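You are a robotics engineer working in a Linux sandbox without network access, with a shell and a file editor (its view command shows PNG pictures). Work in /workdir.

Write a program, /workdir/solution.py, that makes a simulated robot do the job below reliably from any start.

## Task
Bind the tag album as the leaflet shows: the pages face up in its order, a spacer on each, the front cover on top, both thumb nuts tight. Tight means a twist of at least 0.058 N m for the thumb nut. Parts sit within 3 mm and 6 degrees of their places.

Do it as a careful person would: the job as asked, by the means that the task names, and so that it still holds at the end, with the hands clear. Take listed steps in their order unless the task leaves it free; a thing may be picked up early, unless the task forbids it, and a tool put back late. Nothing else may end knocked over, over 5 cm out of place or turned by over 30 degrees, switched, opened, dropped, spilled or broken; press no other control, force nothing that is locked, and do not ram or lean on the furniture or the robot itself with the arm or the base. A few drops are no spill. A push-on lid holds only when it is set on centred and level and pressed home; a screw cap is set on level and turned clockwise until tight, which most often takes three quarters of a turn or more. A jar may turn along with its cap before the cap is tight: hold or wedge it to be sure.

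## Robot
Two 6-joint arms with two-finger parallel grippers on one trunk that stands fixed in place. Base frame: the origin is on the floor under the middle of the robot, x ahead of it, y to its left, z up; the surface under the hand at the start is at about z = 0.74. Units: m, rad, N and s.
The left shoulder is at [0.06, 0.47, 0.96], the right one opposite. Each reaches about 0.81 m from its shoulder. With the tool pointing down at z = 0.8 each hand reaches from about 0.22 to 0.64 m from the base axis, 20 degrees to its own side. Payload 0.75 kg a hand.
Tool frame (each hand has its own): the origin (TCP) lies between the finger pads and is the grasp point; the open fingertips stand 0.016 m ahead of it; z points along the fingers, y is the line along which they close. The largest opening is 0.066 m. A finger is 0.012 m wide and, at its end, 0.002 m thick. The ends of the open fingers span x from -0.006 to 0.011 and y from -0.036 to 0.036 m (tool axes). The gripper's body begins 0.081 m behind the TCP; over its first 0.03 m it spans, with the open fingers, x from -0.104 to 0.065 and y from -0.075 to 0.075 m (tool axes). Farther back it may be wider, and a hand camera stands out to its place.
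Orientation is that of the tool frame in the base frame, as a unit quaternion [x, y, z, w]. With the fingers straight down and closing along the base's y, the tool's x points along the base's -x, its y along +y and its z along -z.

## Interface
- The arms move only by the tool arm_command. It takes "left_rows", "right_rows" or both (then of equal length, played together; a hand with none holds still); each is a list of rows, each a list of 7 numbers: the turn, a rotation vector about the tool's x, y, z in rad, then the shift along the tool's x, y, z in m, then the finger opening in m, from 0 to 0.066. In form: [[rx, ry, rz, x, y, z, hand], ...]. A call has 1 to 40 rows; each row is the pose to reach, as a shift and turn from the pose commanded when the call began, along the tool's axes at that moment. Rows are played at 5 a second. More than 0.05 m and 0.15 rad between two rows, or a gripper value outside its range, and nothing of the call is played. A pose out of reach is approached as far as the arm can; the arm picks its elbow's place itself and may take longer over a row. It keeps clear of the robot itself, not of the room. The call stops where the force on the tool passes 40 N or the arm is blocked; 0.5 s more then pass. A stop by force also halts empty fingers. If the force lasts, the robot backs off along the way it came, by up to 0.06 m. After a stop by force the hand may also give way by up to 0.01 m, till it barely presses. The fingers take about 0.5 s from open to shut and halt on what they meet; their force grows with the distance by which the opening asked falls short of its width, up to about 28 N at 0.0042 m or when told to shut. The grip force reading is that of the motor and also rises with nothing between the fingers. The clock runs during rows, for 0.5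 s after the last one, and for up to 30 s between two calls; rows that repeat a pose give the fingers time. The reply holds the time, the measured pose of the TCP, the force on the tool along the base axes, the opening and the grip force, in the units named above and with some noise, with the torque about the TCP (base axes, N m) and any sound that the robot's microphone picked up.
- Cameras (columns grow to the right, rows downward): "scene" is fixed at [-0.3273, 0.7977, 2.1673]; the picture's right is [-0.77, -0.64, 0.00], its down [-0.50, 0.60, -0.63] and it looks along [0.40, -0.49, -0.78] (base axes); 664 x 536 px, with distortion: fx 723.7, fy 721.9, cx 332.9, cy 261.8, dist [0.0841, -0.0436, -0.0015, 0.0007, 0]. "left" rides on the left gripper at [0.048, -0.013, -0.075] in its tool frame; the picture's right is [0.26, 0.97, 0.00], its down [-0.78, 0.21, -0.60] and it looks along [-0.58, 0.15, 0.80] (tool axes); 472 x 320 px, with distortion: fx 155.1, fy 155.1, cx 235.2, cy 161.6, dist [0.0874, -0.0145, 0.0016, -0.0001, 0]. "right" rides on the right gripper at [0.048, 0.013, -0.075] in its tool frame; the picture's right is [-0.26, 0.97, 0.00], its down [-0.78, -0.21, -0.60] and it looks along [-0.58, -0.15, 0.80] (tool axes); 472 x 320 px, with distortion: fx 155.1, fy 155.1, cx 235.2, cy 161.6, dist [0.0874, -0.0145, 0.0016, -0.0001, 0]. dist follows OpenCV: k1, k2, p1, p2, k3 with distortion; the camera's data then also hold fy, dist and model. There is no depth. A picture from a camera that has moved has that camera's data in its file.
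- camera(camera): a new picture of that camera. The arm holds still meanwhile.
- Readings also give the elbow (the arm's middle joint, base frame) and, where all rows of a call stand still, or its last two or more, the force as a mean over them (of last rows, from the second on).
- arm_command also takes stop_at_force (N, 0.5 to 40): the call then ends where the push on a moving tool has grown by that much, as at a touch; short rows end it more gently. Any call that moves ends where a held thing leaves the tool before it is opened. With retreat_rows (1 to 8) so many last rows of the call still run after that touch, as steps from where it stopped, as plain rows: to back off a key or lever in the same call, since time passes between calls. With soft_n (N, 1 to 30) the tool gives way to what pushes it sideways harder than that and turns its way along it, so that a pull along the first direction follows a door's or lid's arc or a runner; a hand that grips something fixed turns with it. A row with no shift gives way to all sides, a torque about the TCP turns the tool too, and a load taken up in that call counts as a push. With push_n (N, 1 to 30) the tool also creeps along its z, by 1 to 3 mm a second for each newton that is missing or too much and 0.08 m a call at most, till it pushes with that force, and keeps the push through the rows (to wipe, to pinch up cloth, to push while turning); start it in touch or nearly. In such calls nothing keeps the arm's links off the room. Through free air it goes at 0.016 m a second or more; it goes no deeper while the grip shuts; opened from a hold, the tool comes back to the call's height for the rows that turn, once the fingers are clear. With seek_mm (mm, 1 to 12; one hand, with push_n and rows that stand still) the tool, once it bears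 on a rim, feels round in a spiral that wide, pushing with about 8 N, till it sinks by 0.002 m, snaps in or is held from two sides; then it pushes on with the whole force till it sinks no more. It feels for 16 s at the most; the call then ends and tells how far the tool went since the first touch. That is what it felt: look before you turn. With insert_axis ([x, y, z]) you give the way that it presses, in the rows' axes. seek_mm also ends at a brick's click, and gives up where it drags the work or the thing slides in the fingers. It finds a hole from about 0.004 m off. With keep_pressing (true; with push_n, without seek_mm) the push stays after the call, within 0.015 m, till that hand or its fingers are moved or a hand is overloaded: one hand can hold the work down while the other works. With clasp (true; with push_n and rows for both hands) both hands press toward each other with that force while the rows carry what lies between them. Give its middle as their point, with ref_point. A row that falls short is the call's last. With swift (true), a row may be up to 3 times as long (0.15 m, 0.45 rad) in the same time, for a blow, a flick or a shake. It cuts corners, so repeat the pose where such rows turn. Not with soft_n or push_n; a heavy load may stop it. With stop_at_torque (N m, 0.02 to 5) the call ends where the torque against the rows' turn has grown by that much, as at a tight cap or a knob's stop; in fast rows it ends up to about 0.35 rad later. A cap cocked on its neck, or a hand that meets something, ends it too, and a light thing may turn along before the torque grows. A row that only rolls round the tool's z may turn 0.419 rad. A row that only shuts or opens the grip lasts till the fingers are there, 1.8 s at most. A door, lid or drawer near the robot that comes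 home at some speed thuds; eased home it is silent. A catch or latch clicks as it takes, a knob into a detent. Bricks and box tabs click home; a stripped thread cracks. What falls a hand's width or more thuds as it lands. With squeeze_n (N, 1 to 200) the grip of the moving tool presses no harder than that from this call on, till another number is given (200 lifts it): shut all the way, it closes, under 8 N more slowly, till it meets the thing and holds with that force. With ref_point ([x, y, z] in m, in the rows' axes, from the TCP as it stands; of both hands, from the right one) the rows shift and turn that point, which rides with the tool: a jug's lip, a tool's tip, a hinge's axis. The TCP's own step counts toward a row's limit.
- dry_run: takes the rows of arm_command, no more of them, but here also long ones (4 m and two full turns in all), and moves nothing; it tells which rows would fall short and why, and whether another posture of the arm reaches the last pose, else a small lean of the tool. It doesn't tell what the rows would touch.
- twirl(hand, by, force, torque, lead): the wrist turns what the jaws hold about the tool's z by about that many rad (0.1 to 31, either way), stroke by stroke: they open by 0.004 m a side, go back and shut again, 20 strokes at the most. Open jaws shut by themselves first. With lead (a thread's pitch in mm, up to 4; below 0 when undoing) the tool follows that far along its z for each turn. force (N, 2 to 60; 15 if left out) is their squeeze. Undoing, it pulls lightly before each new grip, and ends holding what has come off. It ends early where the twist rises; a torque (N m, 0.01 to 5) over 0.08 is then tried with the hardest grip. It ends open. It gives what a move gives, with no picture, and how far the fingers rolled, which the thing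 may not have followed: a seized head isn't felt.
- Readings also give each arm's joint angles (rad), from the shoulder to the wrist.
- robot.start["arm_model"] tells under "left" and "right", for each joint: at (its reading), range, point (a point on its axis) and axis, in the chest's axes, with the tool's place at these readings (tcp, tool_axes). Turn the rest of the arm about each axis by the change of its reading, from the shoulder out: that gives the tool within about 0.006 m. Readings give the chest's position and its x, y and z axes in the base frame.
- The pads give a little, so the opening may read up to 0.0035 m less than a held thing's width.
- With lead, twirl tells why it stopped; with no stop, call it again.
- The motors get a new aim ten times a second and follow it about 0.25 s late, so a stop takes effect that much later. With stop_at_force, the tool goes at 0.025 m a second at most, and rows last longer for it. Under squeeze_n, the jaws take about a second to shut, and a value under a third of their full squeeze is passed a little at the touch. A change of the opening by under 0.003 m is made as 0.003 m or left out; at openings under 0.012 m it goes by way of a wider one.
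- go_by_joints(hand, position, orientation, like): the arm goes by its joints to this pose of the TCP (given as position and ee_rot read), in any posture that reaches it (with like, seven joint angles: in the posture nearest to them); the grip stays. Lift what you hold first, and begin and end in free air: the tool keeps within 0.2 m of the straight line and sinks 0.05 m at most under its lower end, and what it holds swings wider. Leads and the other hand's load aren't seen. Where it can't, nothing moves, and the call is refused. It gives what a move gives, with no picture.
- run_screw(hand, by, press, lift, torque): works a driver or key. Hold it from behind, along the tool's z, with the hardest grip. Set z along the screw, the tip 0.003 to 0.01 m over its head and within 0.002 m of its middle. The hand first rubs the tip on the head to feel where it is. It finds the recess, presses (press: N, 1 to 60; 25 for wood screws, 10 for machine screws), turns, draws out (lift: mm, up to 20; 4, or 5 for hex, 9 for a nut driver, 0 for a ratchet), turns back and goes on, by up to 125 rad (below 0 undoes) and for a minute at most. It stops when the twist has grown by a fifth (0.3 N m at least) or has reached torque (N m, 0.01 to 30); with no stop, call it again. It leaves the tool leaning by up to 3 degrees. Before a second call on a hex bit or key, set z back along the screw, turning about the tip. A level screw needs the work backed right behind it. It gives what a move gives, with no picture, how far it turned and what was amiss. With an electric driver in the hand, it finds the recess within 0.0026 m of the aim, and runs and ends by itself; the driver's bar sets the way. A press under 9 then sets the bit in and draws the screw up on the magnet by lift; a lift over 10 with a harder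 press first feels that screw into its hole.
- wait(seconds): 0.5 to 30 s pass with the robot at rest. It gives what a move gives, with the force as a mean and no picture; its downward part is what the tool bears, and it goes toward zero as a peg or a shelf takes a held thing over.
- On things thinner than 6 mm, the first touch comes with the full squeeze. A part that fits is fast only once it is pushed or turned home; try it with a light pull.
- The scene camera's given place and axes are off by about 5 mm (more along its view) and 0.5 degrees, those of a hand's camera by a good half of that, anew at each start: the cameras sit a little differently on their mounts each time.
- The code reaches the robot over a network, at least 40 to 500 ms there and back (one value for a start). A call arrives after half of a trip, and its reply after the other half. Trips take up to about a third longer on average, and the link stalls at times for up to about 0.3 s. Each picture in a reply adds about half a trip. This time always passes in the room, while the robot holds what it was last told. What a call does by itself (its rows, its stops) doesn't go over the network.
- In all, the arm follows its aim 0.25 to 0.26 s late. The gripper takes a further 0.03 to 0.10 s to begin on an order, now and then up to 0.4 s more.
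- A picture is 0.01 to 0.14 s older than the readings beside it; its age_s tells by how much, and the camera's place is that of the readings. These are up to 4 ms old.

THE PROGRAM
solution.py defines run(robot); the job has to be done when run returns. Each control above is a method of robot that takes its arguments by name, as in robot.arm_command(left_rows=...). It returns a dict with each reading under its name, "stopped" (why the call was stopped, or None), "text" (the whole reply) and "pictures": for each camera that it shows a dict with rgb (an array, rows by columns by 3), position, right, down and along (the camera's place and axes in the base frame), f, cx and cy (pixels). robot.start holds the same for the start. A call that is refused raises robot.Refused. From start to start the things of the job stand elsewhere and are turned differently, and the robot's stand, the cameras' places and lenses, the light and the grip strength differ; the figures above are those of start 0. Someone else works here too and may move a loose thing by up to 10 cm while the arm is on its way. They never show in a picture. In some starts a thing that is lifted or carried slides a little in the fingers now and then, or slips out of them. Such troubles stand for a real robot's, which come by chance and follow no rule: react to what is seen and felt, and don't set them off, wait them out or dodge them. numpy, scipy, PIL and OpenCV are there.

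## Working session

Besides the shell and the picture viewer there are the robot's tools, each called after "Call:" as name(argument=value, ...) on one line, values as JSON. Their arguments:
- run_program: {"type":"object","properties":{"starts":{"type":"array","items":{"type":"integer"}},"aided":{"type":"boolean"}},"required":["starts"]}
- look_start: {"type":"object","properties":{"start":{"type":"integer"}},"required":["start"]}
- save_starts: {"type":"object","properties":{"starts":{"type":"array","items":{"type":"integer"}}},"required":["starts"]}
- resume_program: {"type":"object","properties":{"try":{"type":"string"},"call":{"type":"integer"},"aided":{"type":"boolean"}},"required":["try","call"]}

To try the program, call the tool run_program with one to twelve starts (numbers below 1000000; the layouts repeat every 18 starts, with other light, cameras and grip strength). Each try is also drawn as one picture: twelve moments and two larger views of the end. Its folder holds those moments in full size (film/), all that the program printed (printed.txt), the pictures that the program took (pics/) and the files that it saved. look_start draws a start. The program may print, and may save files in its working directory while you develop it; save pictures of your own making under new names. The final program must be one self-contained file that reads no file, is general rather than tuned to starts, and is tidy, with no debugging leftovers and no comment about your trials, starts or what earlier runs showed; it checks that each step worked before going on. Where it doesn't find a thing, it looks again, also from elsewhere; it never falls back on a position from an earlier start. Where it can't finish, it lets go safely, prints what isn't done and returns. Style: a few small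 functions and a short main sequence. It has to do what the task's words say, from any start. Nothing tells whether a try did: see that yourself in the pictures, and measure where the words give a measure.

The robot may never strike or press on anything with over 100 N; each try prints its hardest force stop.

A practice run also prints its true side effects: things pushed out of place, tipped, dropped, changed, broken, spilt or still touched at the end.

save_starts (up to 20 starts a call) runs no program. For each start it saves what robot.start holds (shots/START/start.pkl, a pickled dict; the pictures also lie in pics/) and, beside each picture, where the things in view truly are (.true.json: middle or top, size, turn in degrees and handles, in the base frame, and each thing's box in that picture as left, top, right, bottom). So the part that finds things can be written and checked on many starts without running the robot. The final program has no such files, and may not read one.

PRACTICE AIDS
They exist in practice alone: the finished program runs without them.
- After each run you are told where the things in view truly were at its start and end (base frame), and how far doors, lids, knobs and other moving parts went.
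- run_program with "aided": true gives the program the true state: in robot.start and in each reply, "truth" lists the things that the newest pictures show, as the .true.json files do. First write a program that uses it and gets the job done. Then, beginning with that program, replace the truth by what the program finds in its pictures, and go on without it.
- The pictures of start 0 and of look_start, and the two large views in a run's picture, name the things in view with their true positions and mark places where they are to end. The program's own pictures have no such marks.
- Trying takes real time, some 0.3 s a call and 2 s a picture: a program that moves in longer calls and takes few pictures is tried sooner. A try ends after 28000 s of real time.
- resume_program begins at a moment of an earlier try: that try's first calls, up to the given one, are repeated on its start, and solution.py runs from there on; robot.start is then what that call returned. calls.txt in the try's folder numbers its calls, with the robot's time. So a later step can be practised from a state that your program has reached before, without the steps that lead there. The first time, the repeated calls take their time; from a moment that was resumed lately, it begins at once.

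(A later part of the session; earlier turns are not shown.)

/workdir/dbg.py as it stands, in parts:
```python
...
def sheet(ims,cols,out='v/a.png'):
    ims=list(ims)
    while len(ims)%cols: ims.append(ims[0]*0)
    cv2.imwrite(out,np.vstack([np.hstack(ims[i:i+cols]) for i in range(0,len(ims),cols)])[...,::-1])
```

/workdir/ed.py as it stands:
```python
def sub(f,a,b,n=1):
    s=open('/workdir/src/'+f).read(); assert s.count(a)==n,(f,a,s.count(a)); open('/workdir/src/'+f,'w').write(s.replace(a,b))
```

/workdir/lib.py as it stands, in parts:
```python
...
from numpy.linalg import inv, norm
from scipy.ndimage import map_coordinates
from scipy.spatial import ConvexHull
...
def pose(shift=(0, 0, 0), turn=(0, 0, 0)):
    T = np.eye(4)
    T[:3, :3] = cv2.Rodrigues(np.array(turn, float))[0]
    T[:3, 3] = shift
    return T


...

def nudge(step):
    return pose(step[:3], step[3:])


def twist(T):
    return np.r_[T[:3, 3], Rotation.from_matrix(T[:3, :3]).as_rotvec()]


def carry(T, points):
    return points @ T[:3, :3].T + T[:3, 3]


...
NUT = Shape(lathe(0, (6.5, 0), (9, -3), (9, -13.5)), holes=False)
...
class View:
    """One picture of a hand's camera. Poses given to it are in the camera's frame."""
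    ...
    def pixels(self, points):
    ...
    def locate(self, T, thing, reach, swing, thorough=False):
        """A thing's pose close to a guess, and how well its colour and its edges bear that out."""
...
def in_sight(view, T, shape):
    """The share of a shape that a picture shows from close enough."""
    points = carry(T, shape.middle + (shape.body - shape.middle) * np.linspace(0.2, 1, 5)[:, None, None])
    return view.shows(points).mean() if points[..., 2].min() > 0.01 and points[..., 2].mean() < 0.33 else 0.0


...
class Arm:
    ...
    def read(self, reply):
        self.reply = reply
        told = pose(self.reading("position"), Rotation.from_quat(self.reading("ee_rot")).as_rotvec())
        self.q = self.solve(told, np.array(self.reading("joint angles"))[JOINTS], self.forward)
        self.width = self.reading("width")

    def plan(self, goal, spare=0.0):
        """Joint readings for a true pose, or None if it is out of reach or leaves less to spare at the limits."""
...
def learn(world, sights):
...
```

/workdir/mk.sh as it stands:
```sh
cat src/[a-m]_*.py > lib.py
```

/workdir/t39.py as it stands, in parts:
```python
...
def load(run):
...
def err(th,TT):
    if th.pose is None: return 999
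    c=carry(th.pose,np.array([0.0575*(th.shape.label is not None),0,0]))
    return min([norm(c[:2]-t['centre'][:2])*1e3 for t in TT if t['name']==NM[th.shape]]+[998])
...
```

View /workdir/v/b.png

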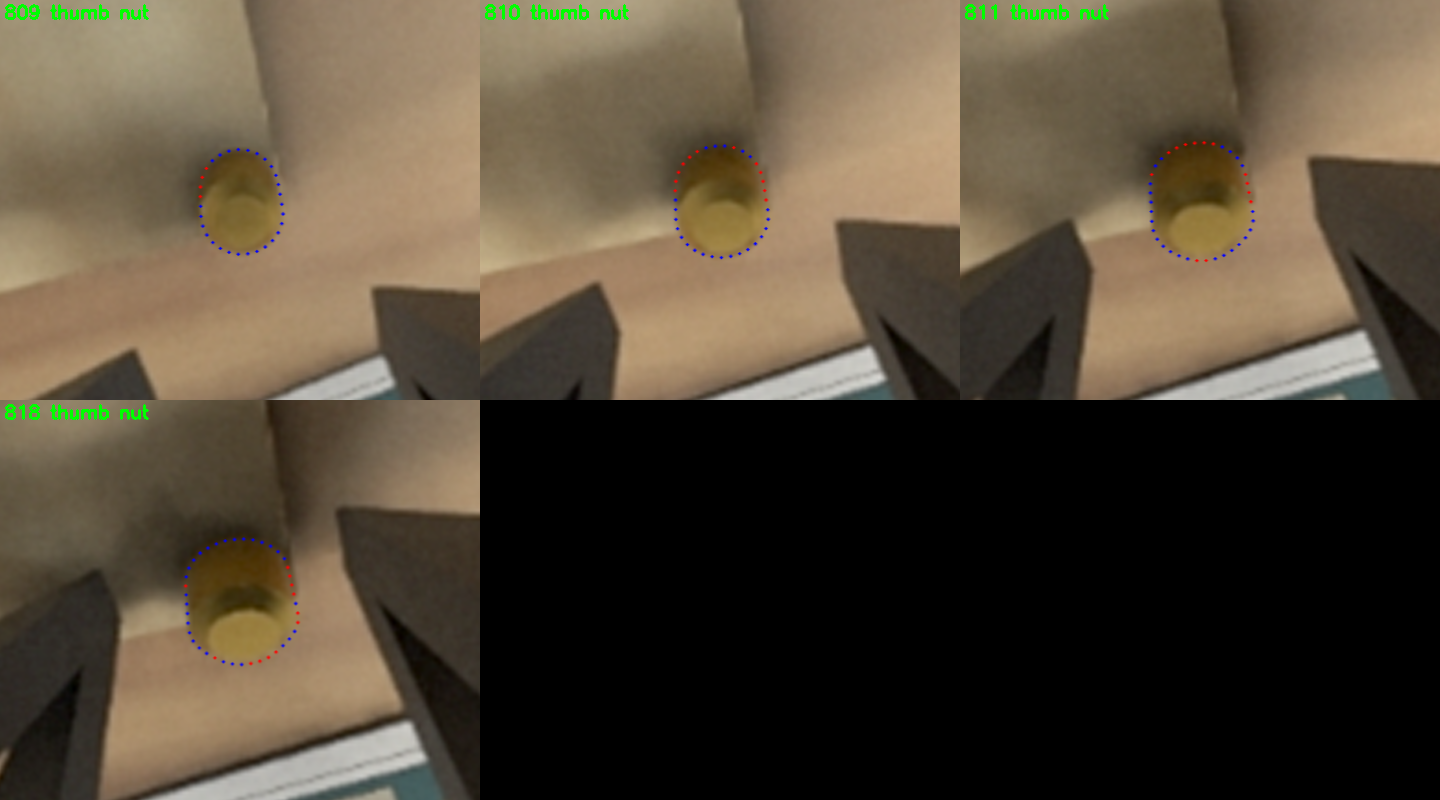

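View /workdir/v/a.png

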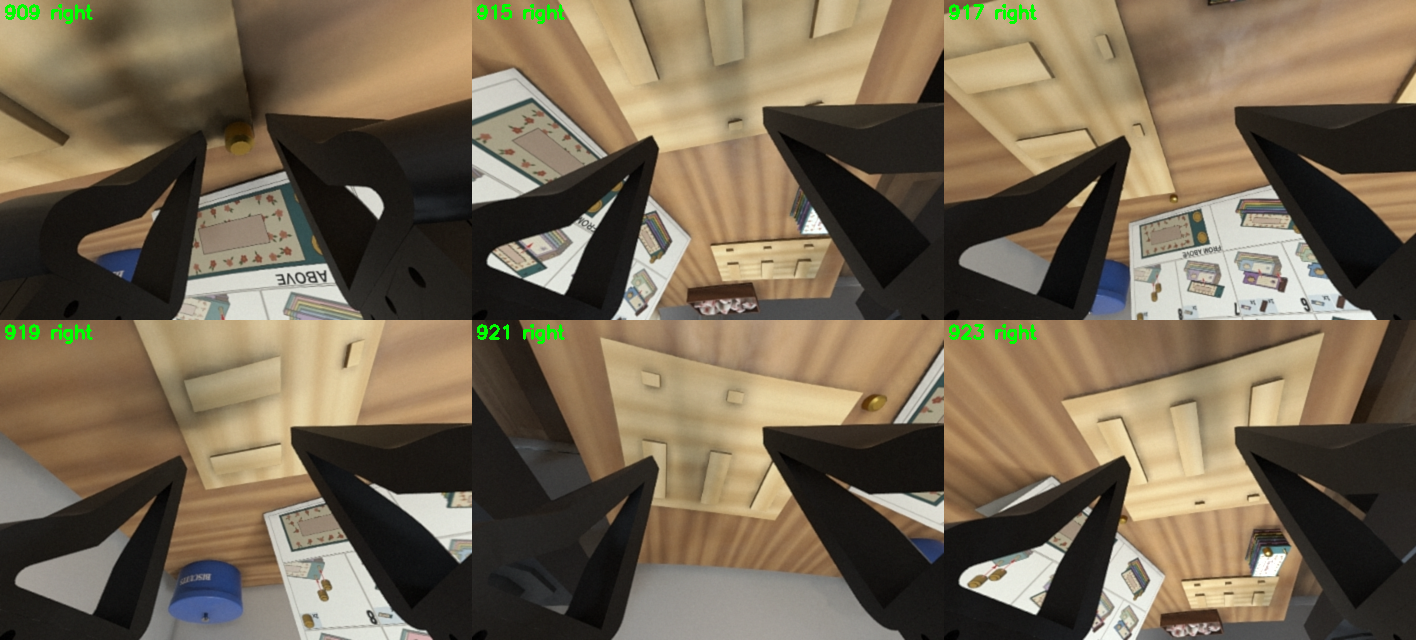

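```bash
cd /workdir; python3 - <<'E'
import glob,re
for f in sorted(glob.glob('runs/04[3]*/trace.txt')+glob.glob('runs/035*/trace.txt')):
    L=open(f).read().split('\n'); plan=None
    for i,l in enumerate(L):
        if l.startswith('plan thumb'): plan=l.split('0.02',1)[1].split(']')[0]+']'
        if l.startswith('take thumb'):
            print(f[5:16],i,plan.replace(', ',','),l[21:].replace(', ',',').rsplit(',',3)[0],L[i+1][5:],L[i+2][17:].replace(', ',',').rsplit(',',1)[0] if 'in hand' in L[i+2] else '')
E
python3 - <<'E'
import pickle
L=pickle.load(open('/workdir/runs/043_start12/log.pkl','rb'))
for i in (906,907,908,910,911): print(i,L[i][2]['right_position'],L[i][2]['right_ee_rot'],L[i][2]['right_wrist_force'],L[i][1]['right_rows'][-1], L[i][2]['text'].split('\n')[-1][:100])
E
```

```text
035_start0/ 637  [0.0,0.0,0.0] [0.7,-0.9,3.3  16.9  1.0 [-0.4,0.17,0.48,0.7,-1.33
035_start0/ 759  [0.0,-0.15,0.0] [0.7,-0.2,1.1  16.9  0.86 [-0.39,-0.58,-1.03,0.74,-1.56
035_start0/ 783  [0.0,0.0,0.0] [0.7,-0.2,0.1  16.9  1.0 [-0.08,-0.46,-0.79,0.43,0.2
035_start1/ 688  [0.0,-0.15,0.0] [0.9,-0.3,1.4  16.9  1.0 [-0.64,-0.77,-0.09,0.67,-2.1
035_start1/ 712  [0.0,0.0,0.0] [0.0,-0.8,2.1  16.9  0.93 [0.4,-0.59,-0.71,0.37,0.91
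035_start1/ 835  [0.0,0.0,0.0] [0.0,1.0,1.3  16.7  0.93 [-0.01,1.27,0.54,-0.64,-0.8
035_start10 594  [0.04,-0.15,0.52] [-0.3,0.3,-0.6  16.9  1.0 [-0.41,-0.04,0.22,0.33,-1.12
035_start10 617  [0.0,0.0,0.0] [0.5,-0.3,0.5  16.5  0.94 [2.0,-2.7,-5.5,0.2,-0.5
035_start10 732  [0.0,-0.45,0.0] [0.6,-1.1,-0.0  15.7  1.0 [0.7,-1.1,0.4,2.2,7.0
035_start10 765  [0.0,0.0,0.0] [-1.5,-1.0,-0.3  16.7  0.94 [2.3,-2.2,-5.4,0.4,0.1
035_start12 630  [0.0,0.0,0.0] [-0.2,-0.6,1.4  17.0  0.88 [-0.42,-0.49,0.73,1.48,-0.39
035_start12 875  [0.0,-0.3,0.0] [0.8,1.8,-1.8  16.3  1.0 [0.15,0.58,1.05,-0.32,-0.74
035_start12 911  [0.08,-0.29,0.52] [-0.9,-0.4,-0.4  16.7  1.0 [0.93,0.2,-1.45,-0.17,0.49
035_start12 934  [0.0,0.0,0.0] [-0.2,1.0,0.7  16.7  0.94 [1.1,0.1,-3.3,-0.1,-1.3
035_start13 579  [0.0,0.0,0.0] [2.4,-0.6,3.1  15.7  1.0 [0.93,0.43,1.9,0.12,2.31
035_start15 588  [0.0,0.0,0.0] [2.5,-0.8,1.1  16.8  1.0 [-0.23,-0.18,0.24,1.4,-1.12
035_start15 702  [0.0,-0.15,0.0] [-1.2,0.1,0.3  17.1  1.0 [0.22,0.13,-0.45,0.13,-0.18
035_start15 725  [0.0,0.0,0.0] [-0.9,0.1,-0.1  17.1  1.0 [-0.42,-0.82,0.46,0.54,-0.26
035_start2/ 592  [0.0,0.0,0.0] [0.9,0.6,1.7  16.0  0.88 [0.42,-0.6,1.03,2.05,0.37
035_start2/ 697  [0.0,-0.15,0.0] [1.4,-1.4,1.7  16.8  1.0 [-0.57,-1.75,1.21,2.93,-2.38
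035_start2/ 722  [0.0,0.0,0.0] [0.8,-0.2,0.6  17.2  0.94 [-0.19,-0.11,-0.58,0.05,0.12
035_start5/ 626  [0.0,-0.15,0.0] [1.9,-0.2,1.0  17.2  0.87 [0.05,-0.23,-0.27,0.29,-0.43
035_start5/ 650  [0.0,0.0,0.0] [-3.3,-1.1,-0.3  16.9  0.93 [0.8,-1.23,-0.22,1.42,0.75
035_start5/ 826  [0.0,0.0,0.0] [0.6,-0.3,0.4  17.2  0.94 [-0.29,-0.46,-0.62,0.43,0.03
035_start5/ 1005  [0.0,0.0,0.0] [-0.8,0.8,0.1  16.9  0.93 [-0.26,0.19,-0.31,0.22,-0.01
035_start5/ 1189  [0.0,0.0,0.0] [1.5,-0.6,2.0  15.8  1.0 [-0.28,-0.49,0.53,0.86,-0.35
035_start5/ 1325  [0.0,0.0,0.0] [1.6,-0.5,0.6  16.5  1.0 [-0.01,-0.28,0.38,1.11,-0.28
035_start5/ 1470  [0.0,0.0,0.0] [0.6,-0.8,2.1  15.8  1.0 [-0.07,-0.88,0.26,1.33,0.35
035_start6/ 614  [0.0,-0.3,0.0] [1.0,1.3,0.2  16.8  1.0 [0.51,0.5,-1.21,-1.19,0.53
035_start6/ 638  [0.0,0.0,0.0] 1.0,-0.7,3.3  16.8  0.93 [0.51,0.05,-1.19,-0.32,1.52
035_start6/ 827  [0.0,-0.3,0.0] [1.8,0.5,0.8  16.5  1.0 [0.1,0.3,-1.01,-0.78,-1.62
035_start6/ 851  [0.0,0.0,0.0] -0.5,-0.3,-0.2  17.1  0.94 [1.06,-1.06,-3.02,0.28,-0.51
035_start8/ 625  [0.0,0.0,0.0] [0.4,-1.0,2.2  17.0  0.92 [-0.18,-0.66,0.01,0.74,-0.19
035_start8/ 727  [0.0,-0.15,0.0] [0.3,0.1,-0.6  17.0  1.0 [0.53,-0.08,-0.09,-0.11,-1.19
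035_start8/ 755  [0.0,0.0,0.0] [-0.2,0.2,0.2  17.0  1.0 [-0.25,-1.51,-0.3,1.78,0.31
035_start9/ 583  [0.0,0.0,0.0] [1.5,-0.3,0.5  16.8  0.94 [-0.14,0.03,0.12,0.22,-0.26
035_start9/ 713  [0.0,0.0,0.0] [2.3,-1.0,0.1  17.1  0.94 [0.19,-0.08,-0.63,1.72,-0.85
043_start11 557  [0.0,0.0,0.0] [1.9,-0.4,2.9  16.8  0.92 [-0.07,0.34,0.48,-0.27,-0.5
043_start11 651  [0.0,0.0,0.0] [-0.3,0.5,0.7  17.0  1.0 [-0.26,0.43,-0.57,-0.13,-0.6
043_start12 717  [0.0,0.0,0.0] [0.1,0.3,0.2  17.0  0.94 [0.23,0.85,0.16,-0.64,0.22
043_start12 818  [0.0,-0.3,0.0] [1.7,-1.6,0.8  0.0 
043_start13 544  [0.0,0.0,0.0] [0.0,0.1,0.5  16.8  1.0 [-0.17,-0.03,-0.44,0.48,-0.45
043_start13 644  [0.0,0.0,0.0] [0.4,-0.1,0.6  17.1  0.88 [-1.38,0.64,2.21,-0.04,0.8
043_start14 562  [0.0,0.0,0.0] [-0.8,-0.4,-0.4  17.0  1.0 [0.31,-0.43,-0.33,0.61,0.9
043_start14 661  [0.0,-0.15,0.0] [0.1,-0.3,0.2  17.0  0.62 [-0.31,-0.26,-0.21,-0.13,-0.84
043_start14 690  [0.0,0.0,0.0] [0.5,1.0,0.3  15.8  0.83 [0.54,0.09,0.62,-1.05,1.71
043_start15 588  [0.0,0.0,0.0] [1.6,-0.3,-0.2  16.8  0.85 [0.11,-0.15,0.3,0.13,-0.01
043_start15 692  [0.0,-0.15,0.0] [3.1,0.3,0.7  17.1  1.0 [-0.05,-0.6,-0.93,0.67,-0.5
043_start15 715  [0.0,0.0,0.0] [-0.2,0.8,-0.7  17.1  1.0 [-0.0,-0.15,-1.08,0.27,0.41
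043_start16 572  [0.0,-0.15,0.0] [1.1,-0.7,-0.6  17.1  1.0 [-0.18,-0.22,-0.19,-0.12,-0.92
043_start16 604  [0.0,0.0,0.0] [-0.4,-0.3,0.8  16.8  0.88 [0.01,0.87,-1.3,-0.55,0.48
043_start16 698  [0.04,-0.15,0.52] [0.5,0.3,-0.6  16.4  0.79 [-0.24,-0.09,0.01,0.39,-0.18
043_start16 721  [0.0,0.0,0.0] [0.1,-0.2,0.9  16.1  0.92 [1.12,0.32,0.48,-0.15,2.61
043_start3/ 721  [0.0,0.0,0.0] [1.4,-0.5,1.3  16.0  0.87 [-0.43,-1.61,-0.57,2.51,-0.58
043_start3/ 824  [0.0,0.0,0.0] [0.1,-1.4,0.9  17.0  1.0 [-0.31,-0.75,-0.41,0.89,0.01
043_start4/ 692  [0.0,0.0,0.0] [0.5,1.4,-1.6  16.4  1.0 [0.58,1.37,-0.24,2.29,-1.41
043_start4/ 794  [0.0,0.0,0.0] [-0.5,0.5,-0.4  17.0  0.88 [0.83,0.54,-2.12,0.68,-0.93
043_start5/ 574  [0.0,-0.15,0.0] [0.3,-0.2,0.7  17.2  1.0 [-0.52,-0.03,-0.12,0.15,0.78
043_start5/ 597  [0.0,0.0,0.0] [0.4,0.0,1.2  16.9  1.0 [-0.18,0.66,-1.62,-0.33,-0.04
043_start5/ 694  [0.0,0.0,0.0] [0.2,-0.1,-1.1  17.2  0.94 [-0.02,0.07,-0.03,0.84,-0.53
043_start6/ 678  [0.0,0.0,0.0] [1.4,-1.3,2.8  15.9  0.86 [2.39,-2.94,-2.68,0.3,0.8
043_start7/ 601  [0.0,0.0,0.0] [0.3,0.3,0.6  15.8  1.0 [-0.37,-0.17,0.12,0.29,-0.44
043_start7/ 711  [0.0,-0.15,0.0] [-1.4,-1.1,-0.1  17.3  1.0 [-0.69,-0.48,0.14,0.28,-0.42
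043_start7/ 736  [0.0,0.0,0.0] [-0.1,-1.1,-0.5  16.9  0.76 [-0.07,-0.35,-1.74,-1.24,0.66
906 [0.5891, -0.1451, 0.7716] [0.029, 0.989, -0.006, 0.146] [-4.0, -3.0, 2.9] [-0.0033855641509373605, -0.0029416738376366013, 0.0011542178334500342, 7.325879864183982e-06, 0.0005003150950795843, 0.0026549476653681126, 0.038] chest axes: [[1.0, 0.0, 0.0], [0.0, 1.0, 0.0], [0.0, 0.0, 1.0]]
907 [0.5897, -0.1447, 0.7699] [0.033, 0.989, -0.004, 0.147] [3.9, 2.5, 2.7] [0.0015204093627413076, 0.0022345967378355, 0.002457544198854197, 0.001123067346228801, -0.000304058959494688, 0.0022475308306475483, 0.038] chest axes: [[1.0, 0.0, 0.0], [0.0, 1.0, 0.0], [0.0, 0.0, 1.0]]
908 [0.587, -0.1467, 0.7667] [0.032, 0.99, -0.008, 0.141] [3.1, 3.4, 1.7] [0.009712613229383115, 0.01061968977004539, -0.008310812299517018, 0.0026353519154279637, -0.001962327101948075, 0.0016896509317605446, 0.038] chest axes: [[1.0, 0.0, 0.0], [0.0, 1.0, 0.0], [0.0, 0.0, 1.0]]
910 [0.5866, -0.1478, 0.7656] [0.031, 0.99, -0.012, 0.14] [-9.9, -6.8, 2.7] [0.0, 0.0, 0.0, 0.0, 0.0, 0.0, 0.0] chest axes: [[1.0, 0.0, 0.0], [0.0, 1.0, 0.0], [0.0, 0.0, 1.0]]
911 [0.5859, -0.1488, 0.7658] [0.031, 0.99, -0.015, 0.139] [-9.7, -7.2, 0.4] [0.0, 0.0, 0.0, 0.0, 0.0, 0.0, 0.038] chest axes: [[1.0, 0.0, 0.0], [0.0, 1.0, 0.0], [0.0, 0.0, 1.0]]
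```

```bash
cd /workdir; cat t39.py; cat dbg.py
```

```text
"""survey regression: t39.py run…"""
import pickle,sys,time,numpy as np
from lib import *
import lib
NM={PAGE:'album page',FRONT:'front cover',BACK:'back cover',SPACER:'spine spacer',NUT:'thumb nut'}
def load(run):
    L=pickle.load(open(f'runs/{run}/log.pkl','rb'))
    class R: start=L[0][2]
    W=World(R,parts()); S=[]; TT={}
    n=2*len(LOOKOUTS) if int(run[:3])>34 else 12
    for i,(nm,k,r) in enumerate(L):
        for t in r.get('truth') or []: TT.setdefault((t['name'],tuple(np.round(t['centre'][:2],2))),t)
        if nm=='camera':
            S.append((W.arms[k['camera']=='right'],L[i-1][2],r['pictures'][k['camera']]))
            if len(S)==n: break
    return W,S,list(TT.values())
def err(th,TT):
    if th.pose is None: return 999
    c=carry(th.pose,np.array([0.0575*(th.shape.label is not None),0,0]))
    return min([norm(c[:2]-t['centre'][:2])*1e3 for t in TT if t['name']==NM[th.shape]]+[998])
if __name__=='__main__':
  for run in sys.argv[1:]:
    W,S,TT=load(run); sc={}; orig=W.search
    def s(views,th,*a,**k):
        r=orig(views,th,*a,**k); sc[th]=W.score; return r
    W.search=s; t0=time.time(); learn(W,S)
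    print(run,' '.join('%s%.2f/%.0f'%(t.name[:2],sc[t],err(t,TT)) for t in W.things),[(a.errors[15:]*1e3).round().astype(int).tolist() for a in W.arms],round(time.time()-t0))
import cv2,numpy as np
def draw(view,scale=4,box=None,gamma=0.75,last=None):
    im=cv2.resize((255*(view.rgb/255)**gamma).astype(np.uint8),None,fx=scale,fy=scale,interpolation=cv2.INTER_CUBIC)
    for l in (last or [view.last]):
        m,p,good=l[:3]
        for a,b,g in zip(m,p,good):
            cv2.circle(im,tuple(((b+.5)*scale*8).astype(int)),8,(0,0,255) if g else (255,0,0),-1,cv2.LINE_AA,3)
    if box is None:
        c=np.concatenate([l[1] for l in (last or [view.last])]); c=(c.min(0)+c.max(0))/2; box=(c[0],c[1],150,120)
    x,y,w,h=box; return cv2.getRectSubPix(im,(int(w*scale),int(h*scale)),(x*scale,y*scale))
def sheet(ims,cols,out='v/a.png'):
    ims=list(ims)
    while len(ims)%cols: ims.append(ims[0]*0)
    cv2.imwrite(out,np.vstack([np.hstack(ims[i:i+cols]) for i in range(0,len(ims),cols)])[...,::-1])
```

```bash
cd /workdir; cat > t49.py <<'E'
from t39 import *
from dbg import sheet
W,S,TT=load(sys.argv[1]); ims=[]
om=lib.match; ol=View.locate
def m(sights,shape,colour,reach,swing,taken=()):
    r=om(sights,shape,colour,reach,swing,taken)
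    if colour=='loose nut':
        print('cand',np.round(r[0][:2,3]+(0.45,0),3),round(r[1],2))
        best=sorted(((carry(T@r[0],np.zeros(3))[2],i) for i,(v,T) in enumerate(sights) if in_sight(v,T@r[0],NUT)>0.55))[:3]
        for _,i in best:
            v,T=sights[i]; c=v.pixels(carry(T@r[0],NUT.body)); im=cv2.resize(np.asarray(v.shot['rgb']),None,fx=3,fy=3,interpolation=cv2.INTER_CUBIC)
            cv2.polylines(im,[cv2.convexHull(((c+.5)*3).astype(np.int32))],True,(255,0,0),1); ims.append(cv2.getRectSubPix(im,(330,270),tuple(c.mean(0)*3)))
            print('    ',i,[round(x,2) for x in v.locate(T@r[0],W.things[-1],0.015,0.2)[1:]])
    return r
lib.match=m; learn(W,S); sheet(ims[:12],4)
print([round(err(t,TT)) for t in W.things])
E
python3 t49.py 043_start9
```

```text
cand [ 0.522 -0.25 ] 0.62
     10 [0.52, np.float64(1.0)]
     8 [0.88, np.float64(1.0)]
     9 [0.76, np.float64(1.0)]
cand [ 0.47  -0.254] 0.54
     10 [0.3, np.float64(1.0)]
     8 [0.87, np.float64(0.95)]
     9 [0.5, np.float64(0.87)]
[9, 10, 6, 9, 9, 6, 8, 11, 10, 8, 10, 12, 333, 290]
```

View /workdir/v/a.png

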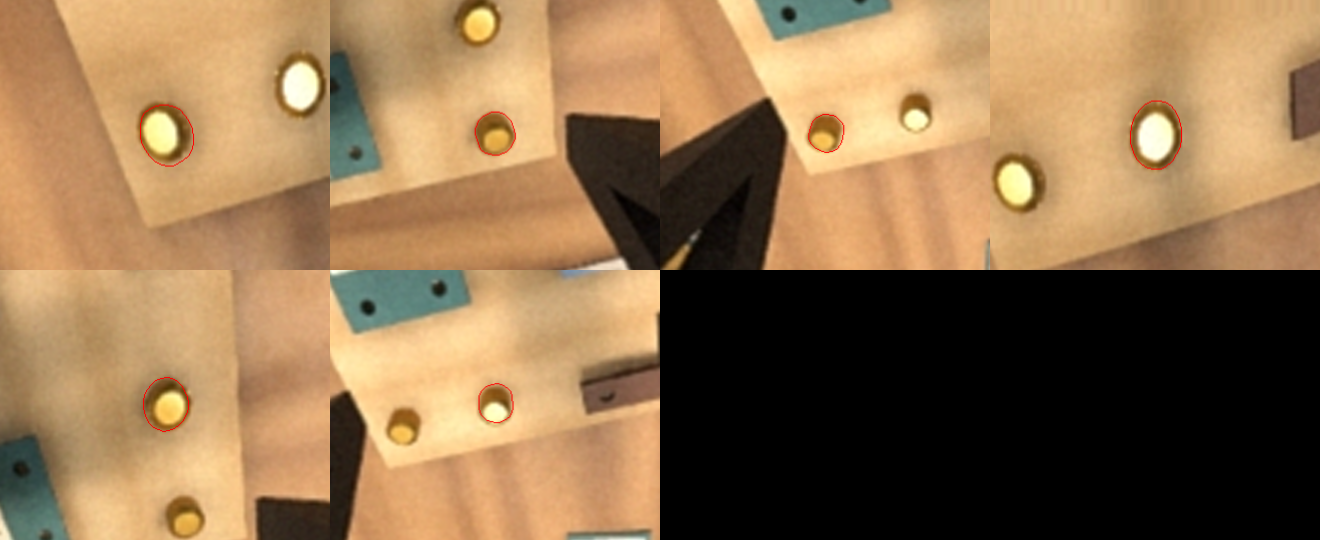

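```bash
cd /workdir; cp -r src src_043; python3 - <<'E'
from ed import sub
sub('a_geo.py','''def nudge(step):
    return pose(step[:3], step[3:])''','''def nudge(step):
    """The screw motion with these rates of shift and turn."""
    return expm(np.r_[np.c_[np.cross(np.eye(3), step[3:]), step[:3]], np.zeros((1, 4))])''')
sub('a_geo.py','from scipy.ndimage','from scipy.linalg import expm\nfrom scipy.ndimage')
E
sh mk.sh; python3 - <<'E'
from lib import *
import time
d=np.array([1,2,3,4,5,6])*1e-3
print(twist(nudge(d))); t=time.time()
for _ in range(2000): nudge(d)
print((time.time()-t)/2000); t=time.time()
for _ in range(2000): pose(d[:3],d[3:])
print((time.time()-t)/2000)
E
(python3 t39.py 043_start9 043_start11 043_start6 &  python3 t39.py 043_start12 043_start15 043_start16; wait)
```

```text
[0.00100151 0.001997   0.00300149 0.004      0.005      0.006     ]
3.281164169311524e-05
6.99615478515625e-06
043_start9 ba0.76/4 pi0.81/4 sp0.69/3 ye0.86/1 sp0.66/3 gr0.80/5 sp0.61/4 bl0.76/2 sp0.57/4 pu0.76/5 sp0.55/3 fr0.91/3 th0.62/4 th0.53/3 [[2, 0, -1, -1, 5, 4], [2, -2, 0, -2, 5, 6]] 52
043_start11 ba0.87/4 pi0.88/5 sp0.71/5 ye0.82/3 sp0.63/7 gr0.25/999 sp0.63/3 bl0.90/4 sp0.60/6 pu0.99/5 sp0.60/3 fr1.03/5 th0.64/5 th0.62/5 [[0, -1, -3, 0, 4, -1], [2, 2, -3, -3, 6, 5]] 54
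043_start6 ba0.70/3 pi0.87/2 sp0.67/1 ye0.83/7 sp0.64/8 gr0.86/0 sp0.59/1 bl0.86/8 sp0.59/8 pu0.88/1 sp0.58/3 fr1.05/9 th0.75/9 th0.68/9 [[3, 1, -3, -5, 2, 1], [1, -1, 0, -2, 3, 4]] 41
043_start12 ba0.88/2 pi0.91/3 sp0.69/3 ye0.94/1 sp0.67/1 gr0.87/2 sp0.67/3 bl0.96/1 sp0.60/4 pu0.97/3 sp0.60/3 fr1.19/3 th0.65/2 th0.57/3 [[-7, 0, 10, -1, 0, -10], [-4, -2, 3, 1, 4, -3]] 54
043_start15 ba0.74/2 pi0.78/4 sp0.64/4 ye0.87/3 sp0.62/3 gr0.87/3 sp0.60/4 bl0.90/4 sp0.58/2 pu0.92/4 sp0.57/5 fr1.08/4 th0.64/3 th0.59/3 [[2, 0, -3, -3, 1, -6], [4, 3, -1, -2, 7, 5]] 53
043_start16 ba0.59/5 pi0.88/6 sp0.69/5 ye0.88/8 sp0.65/6 gr0.85/6 sp0.63/8 bl0.85/10 sp0.62/7 pu0.86/6 sp0.59/9 fr1.01/11 th0.63/10 th0.56/11 [[-1, 1, 1, -4, -1, 5], [0, 0, 0, -5, 0, 2]] 41
```

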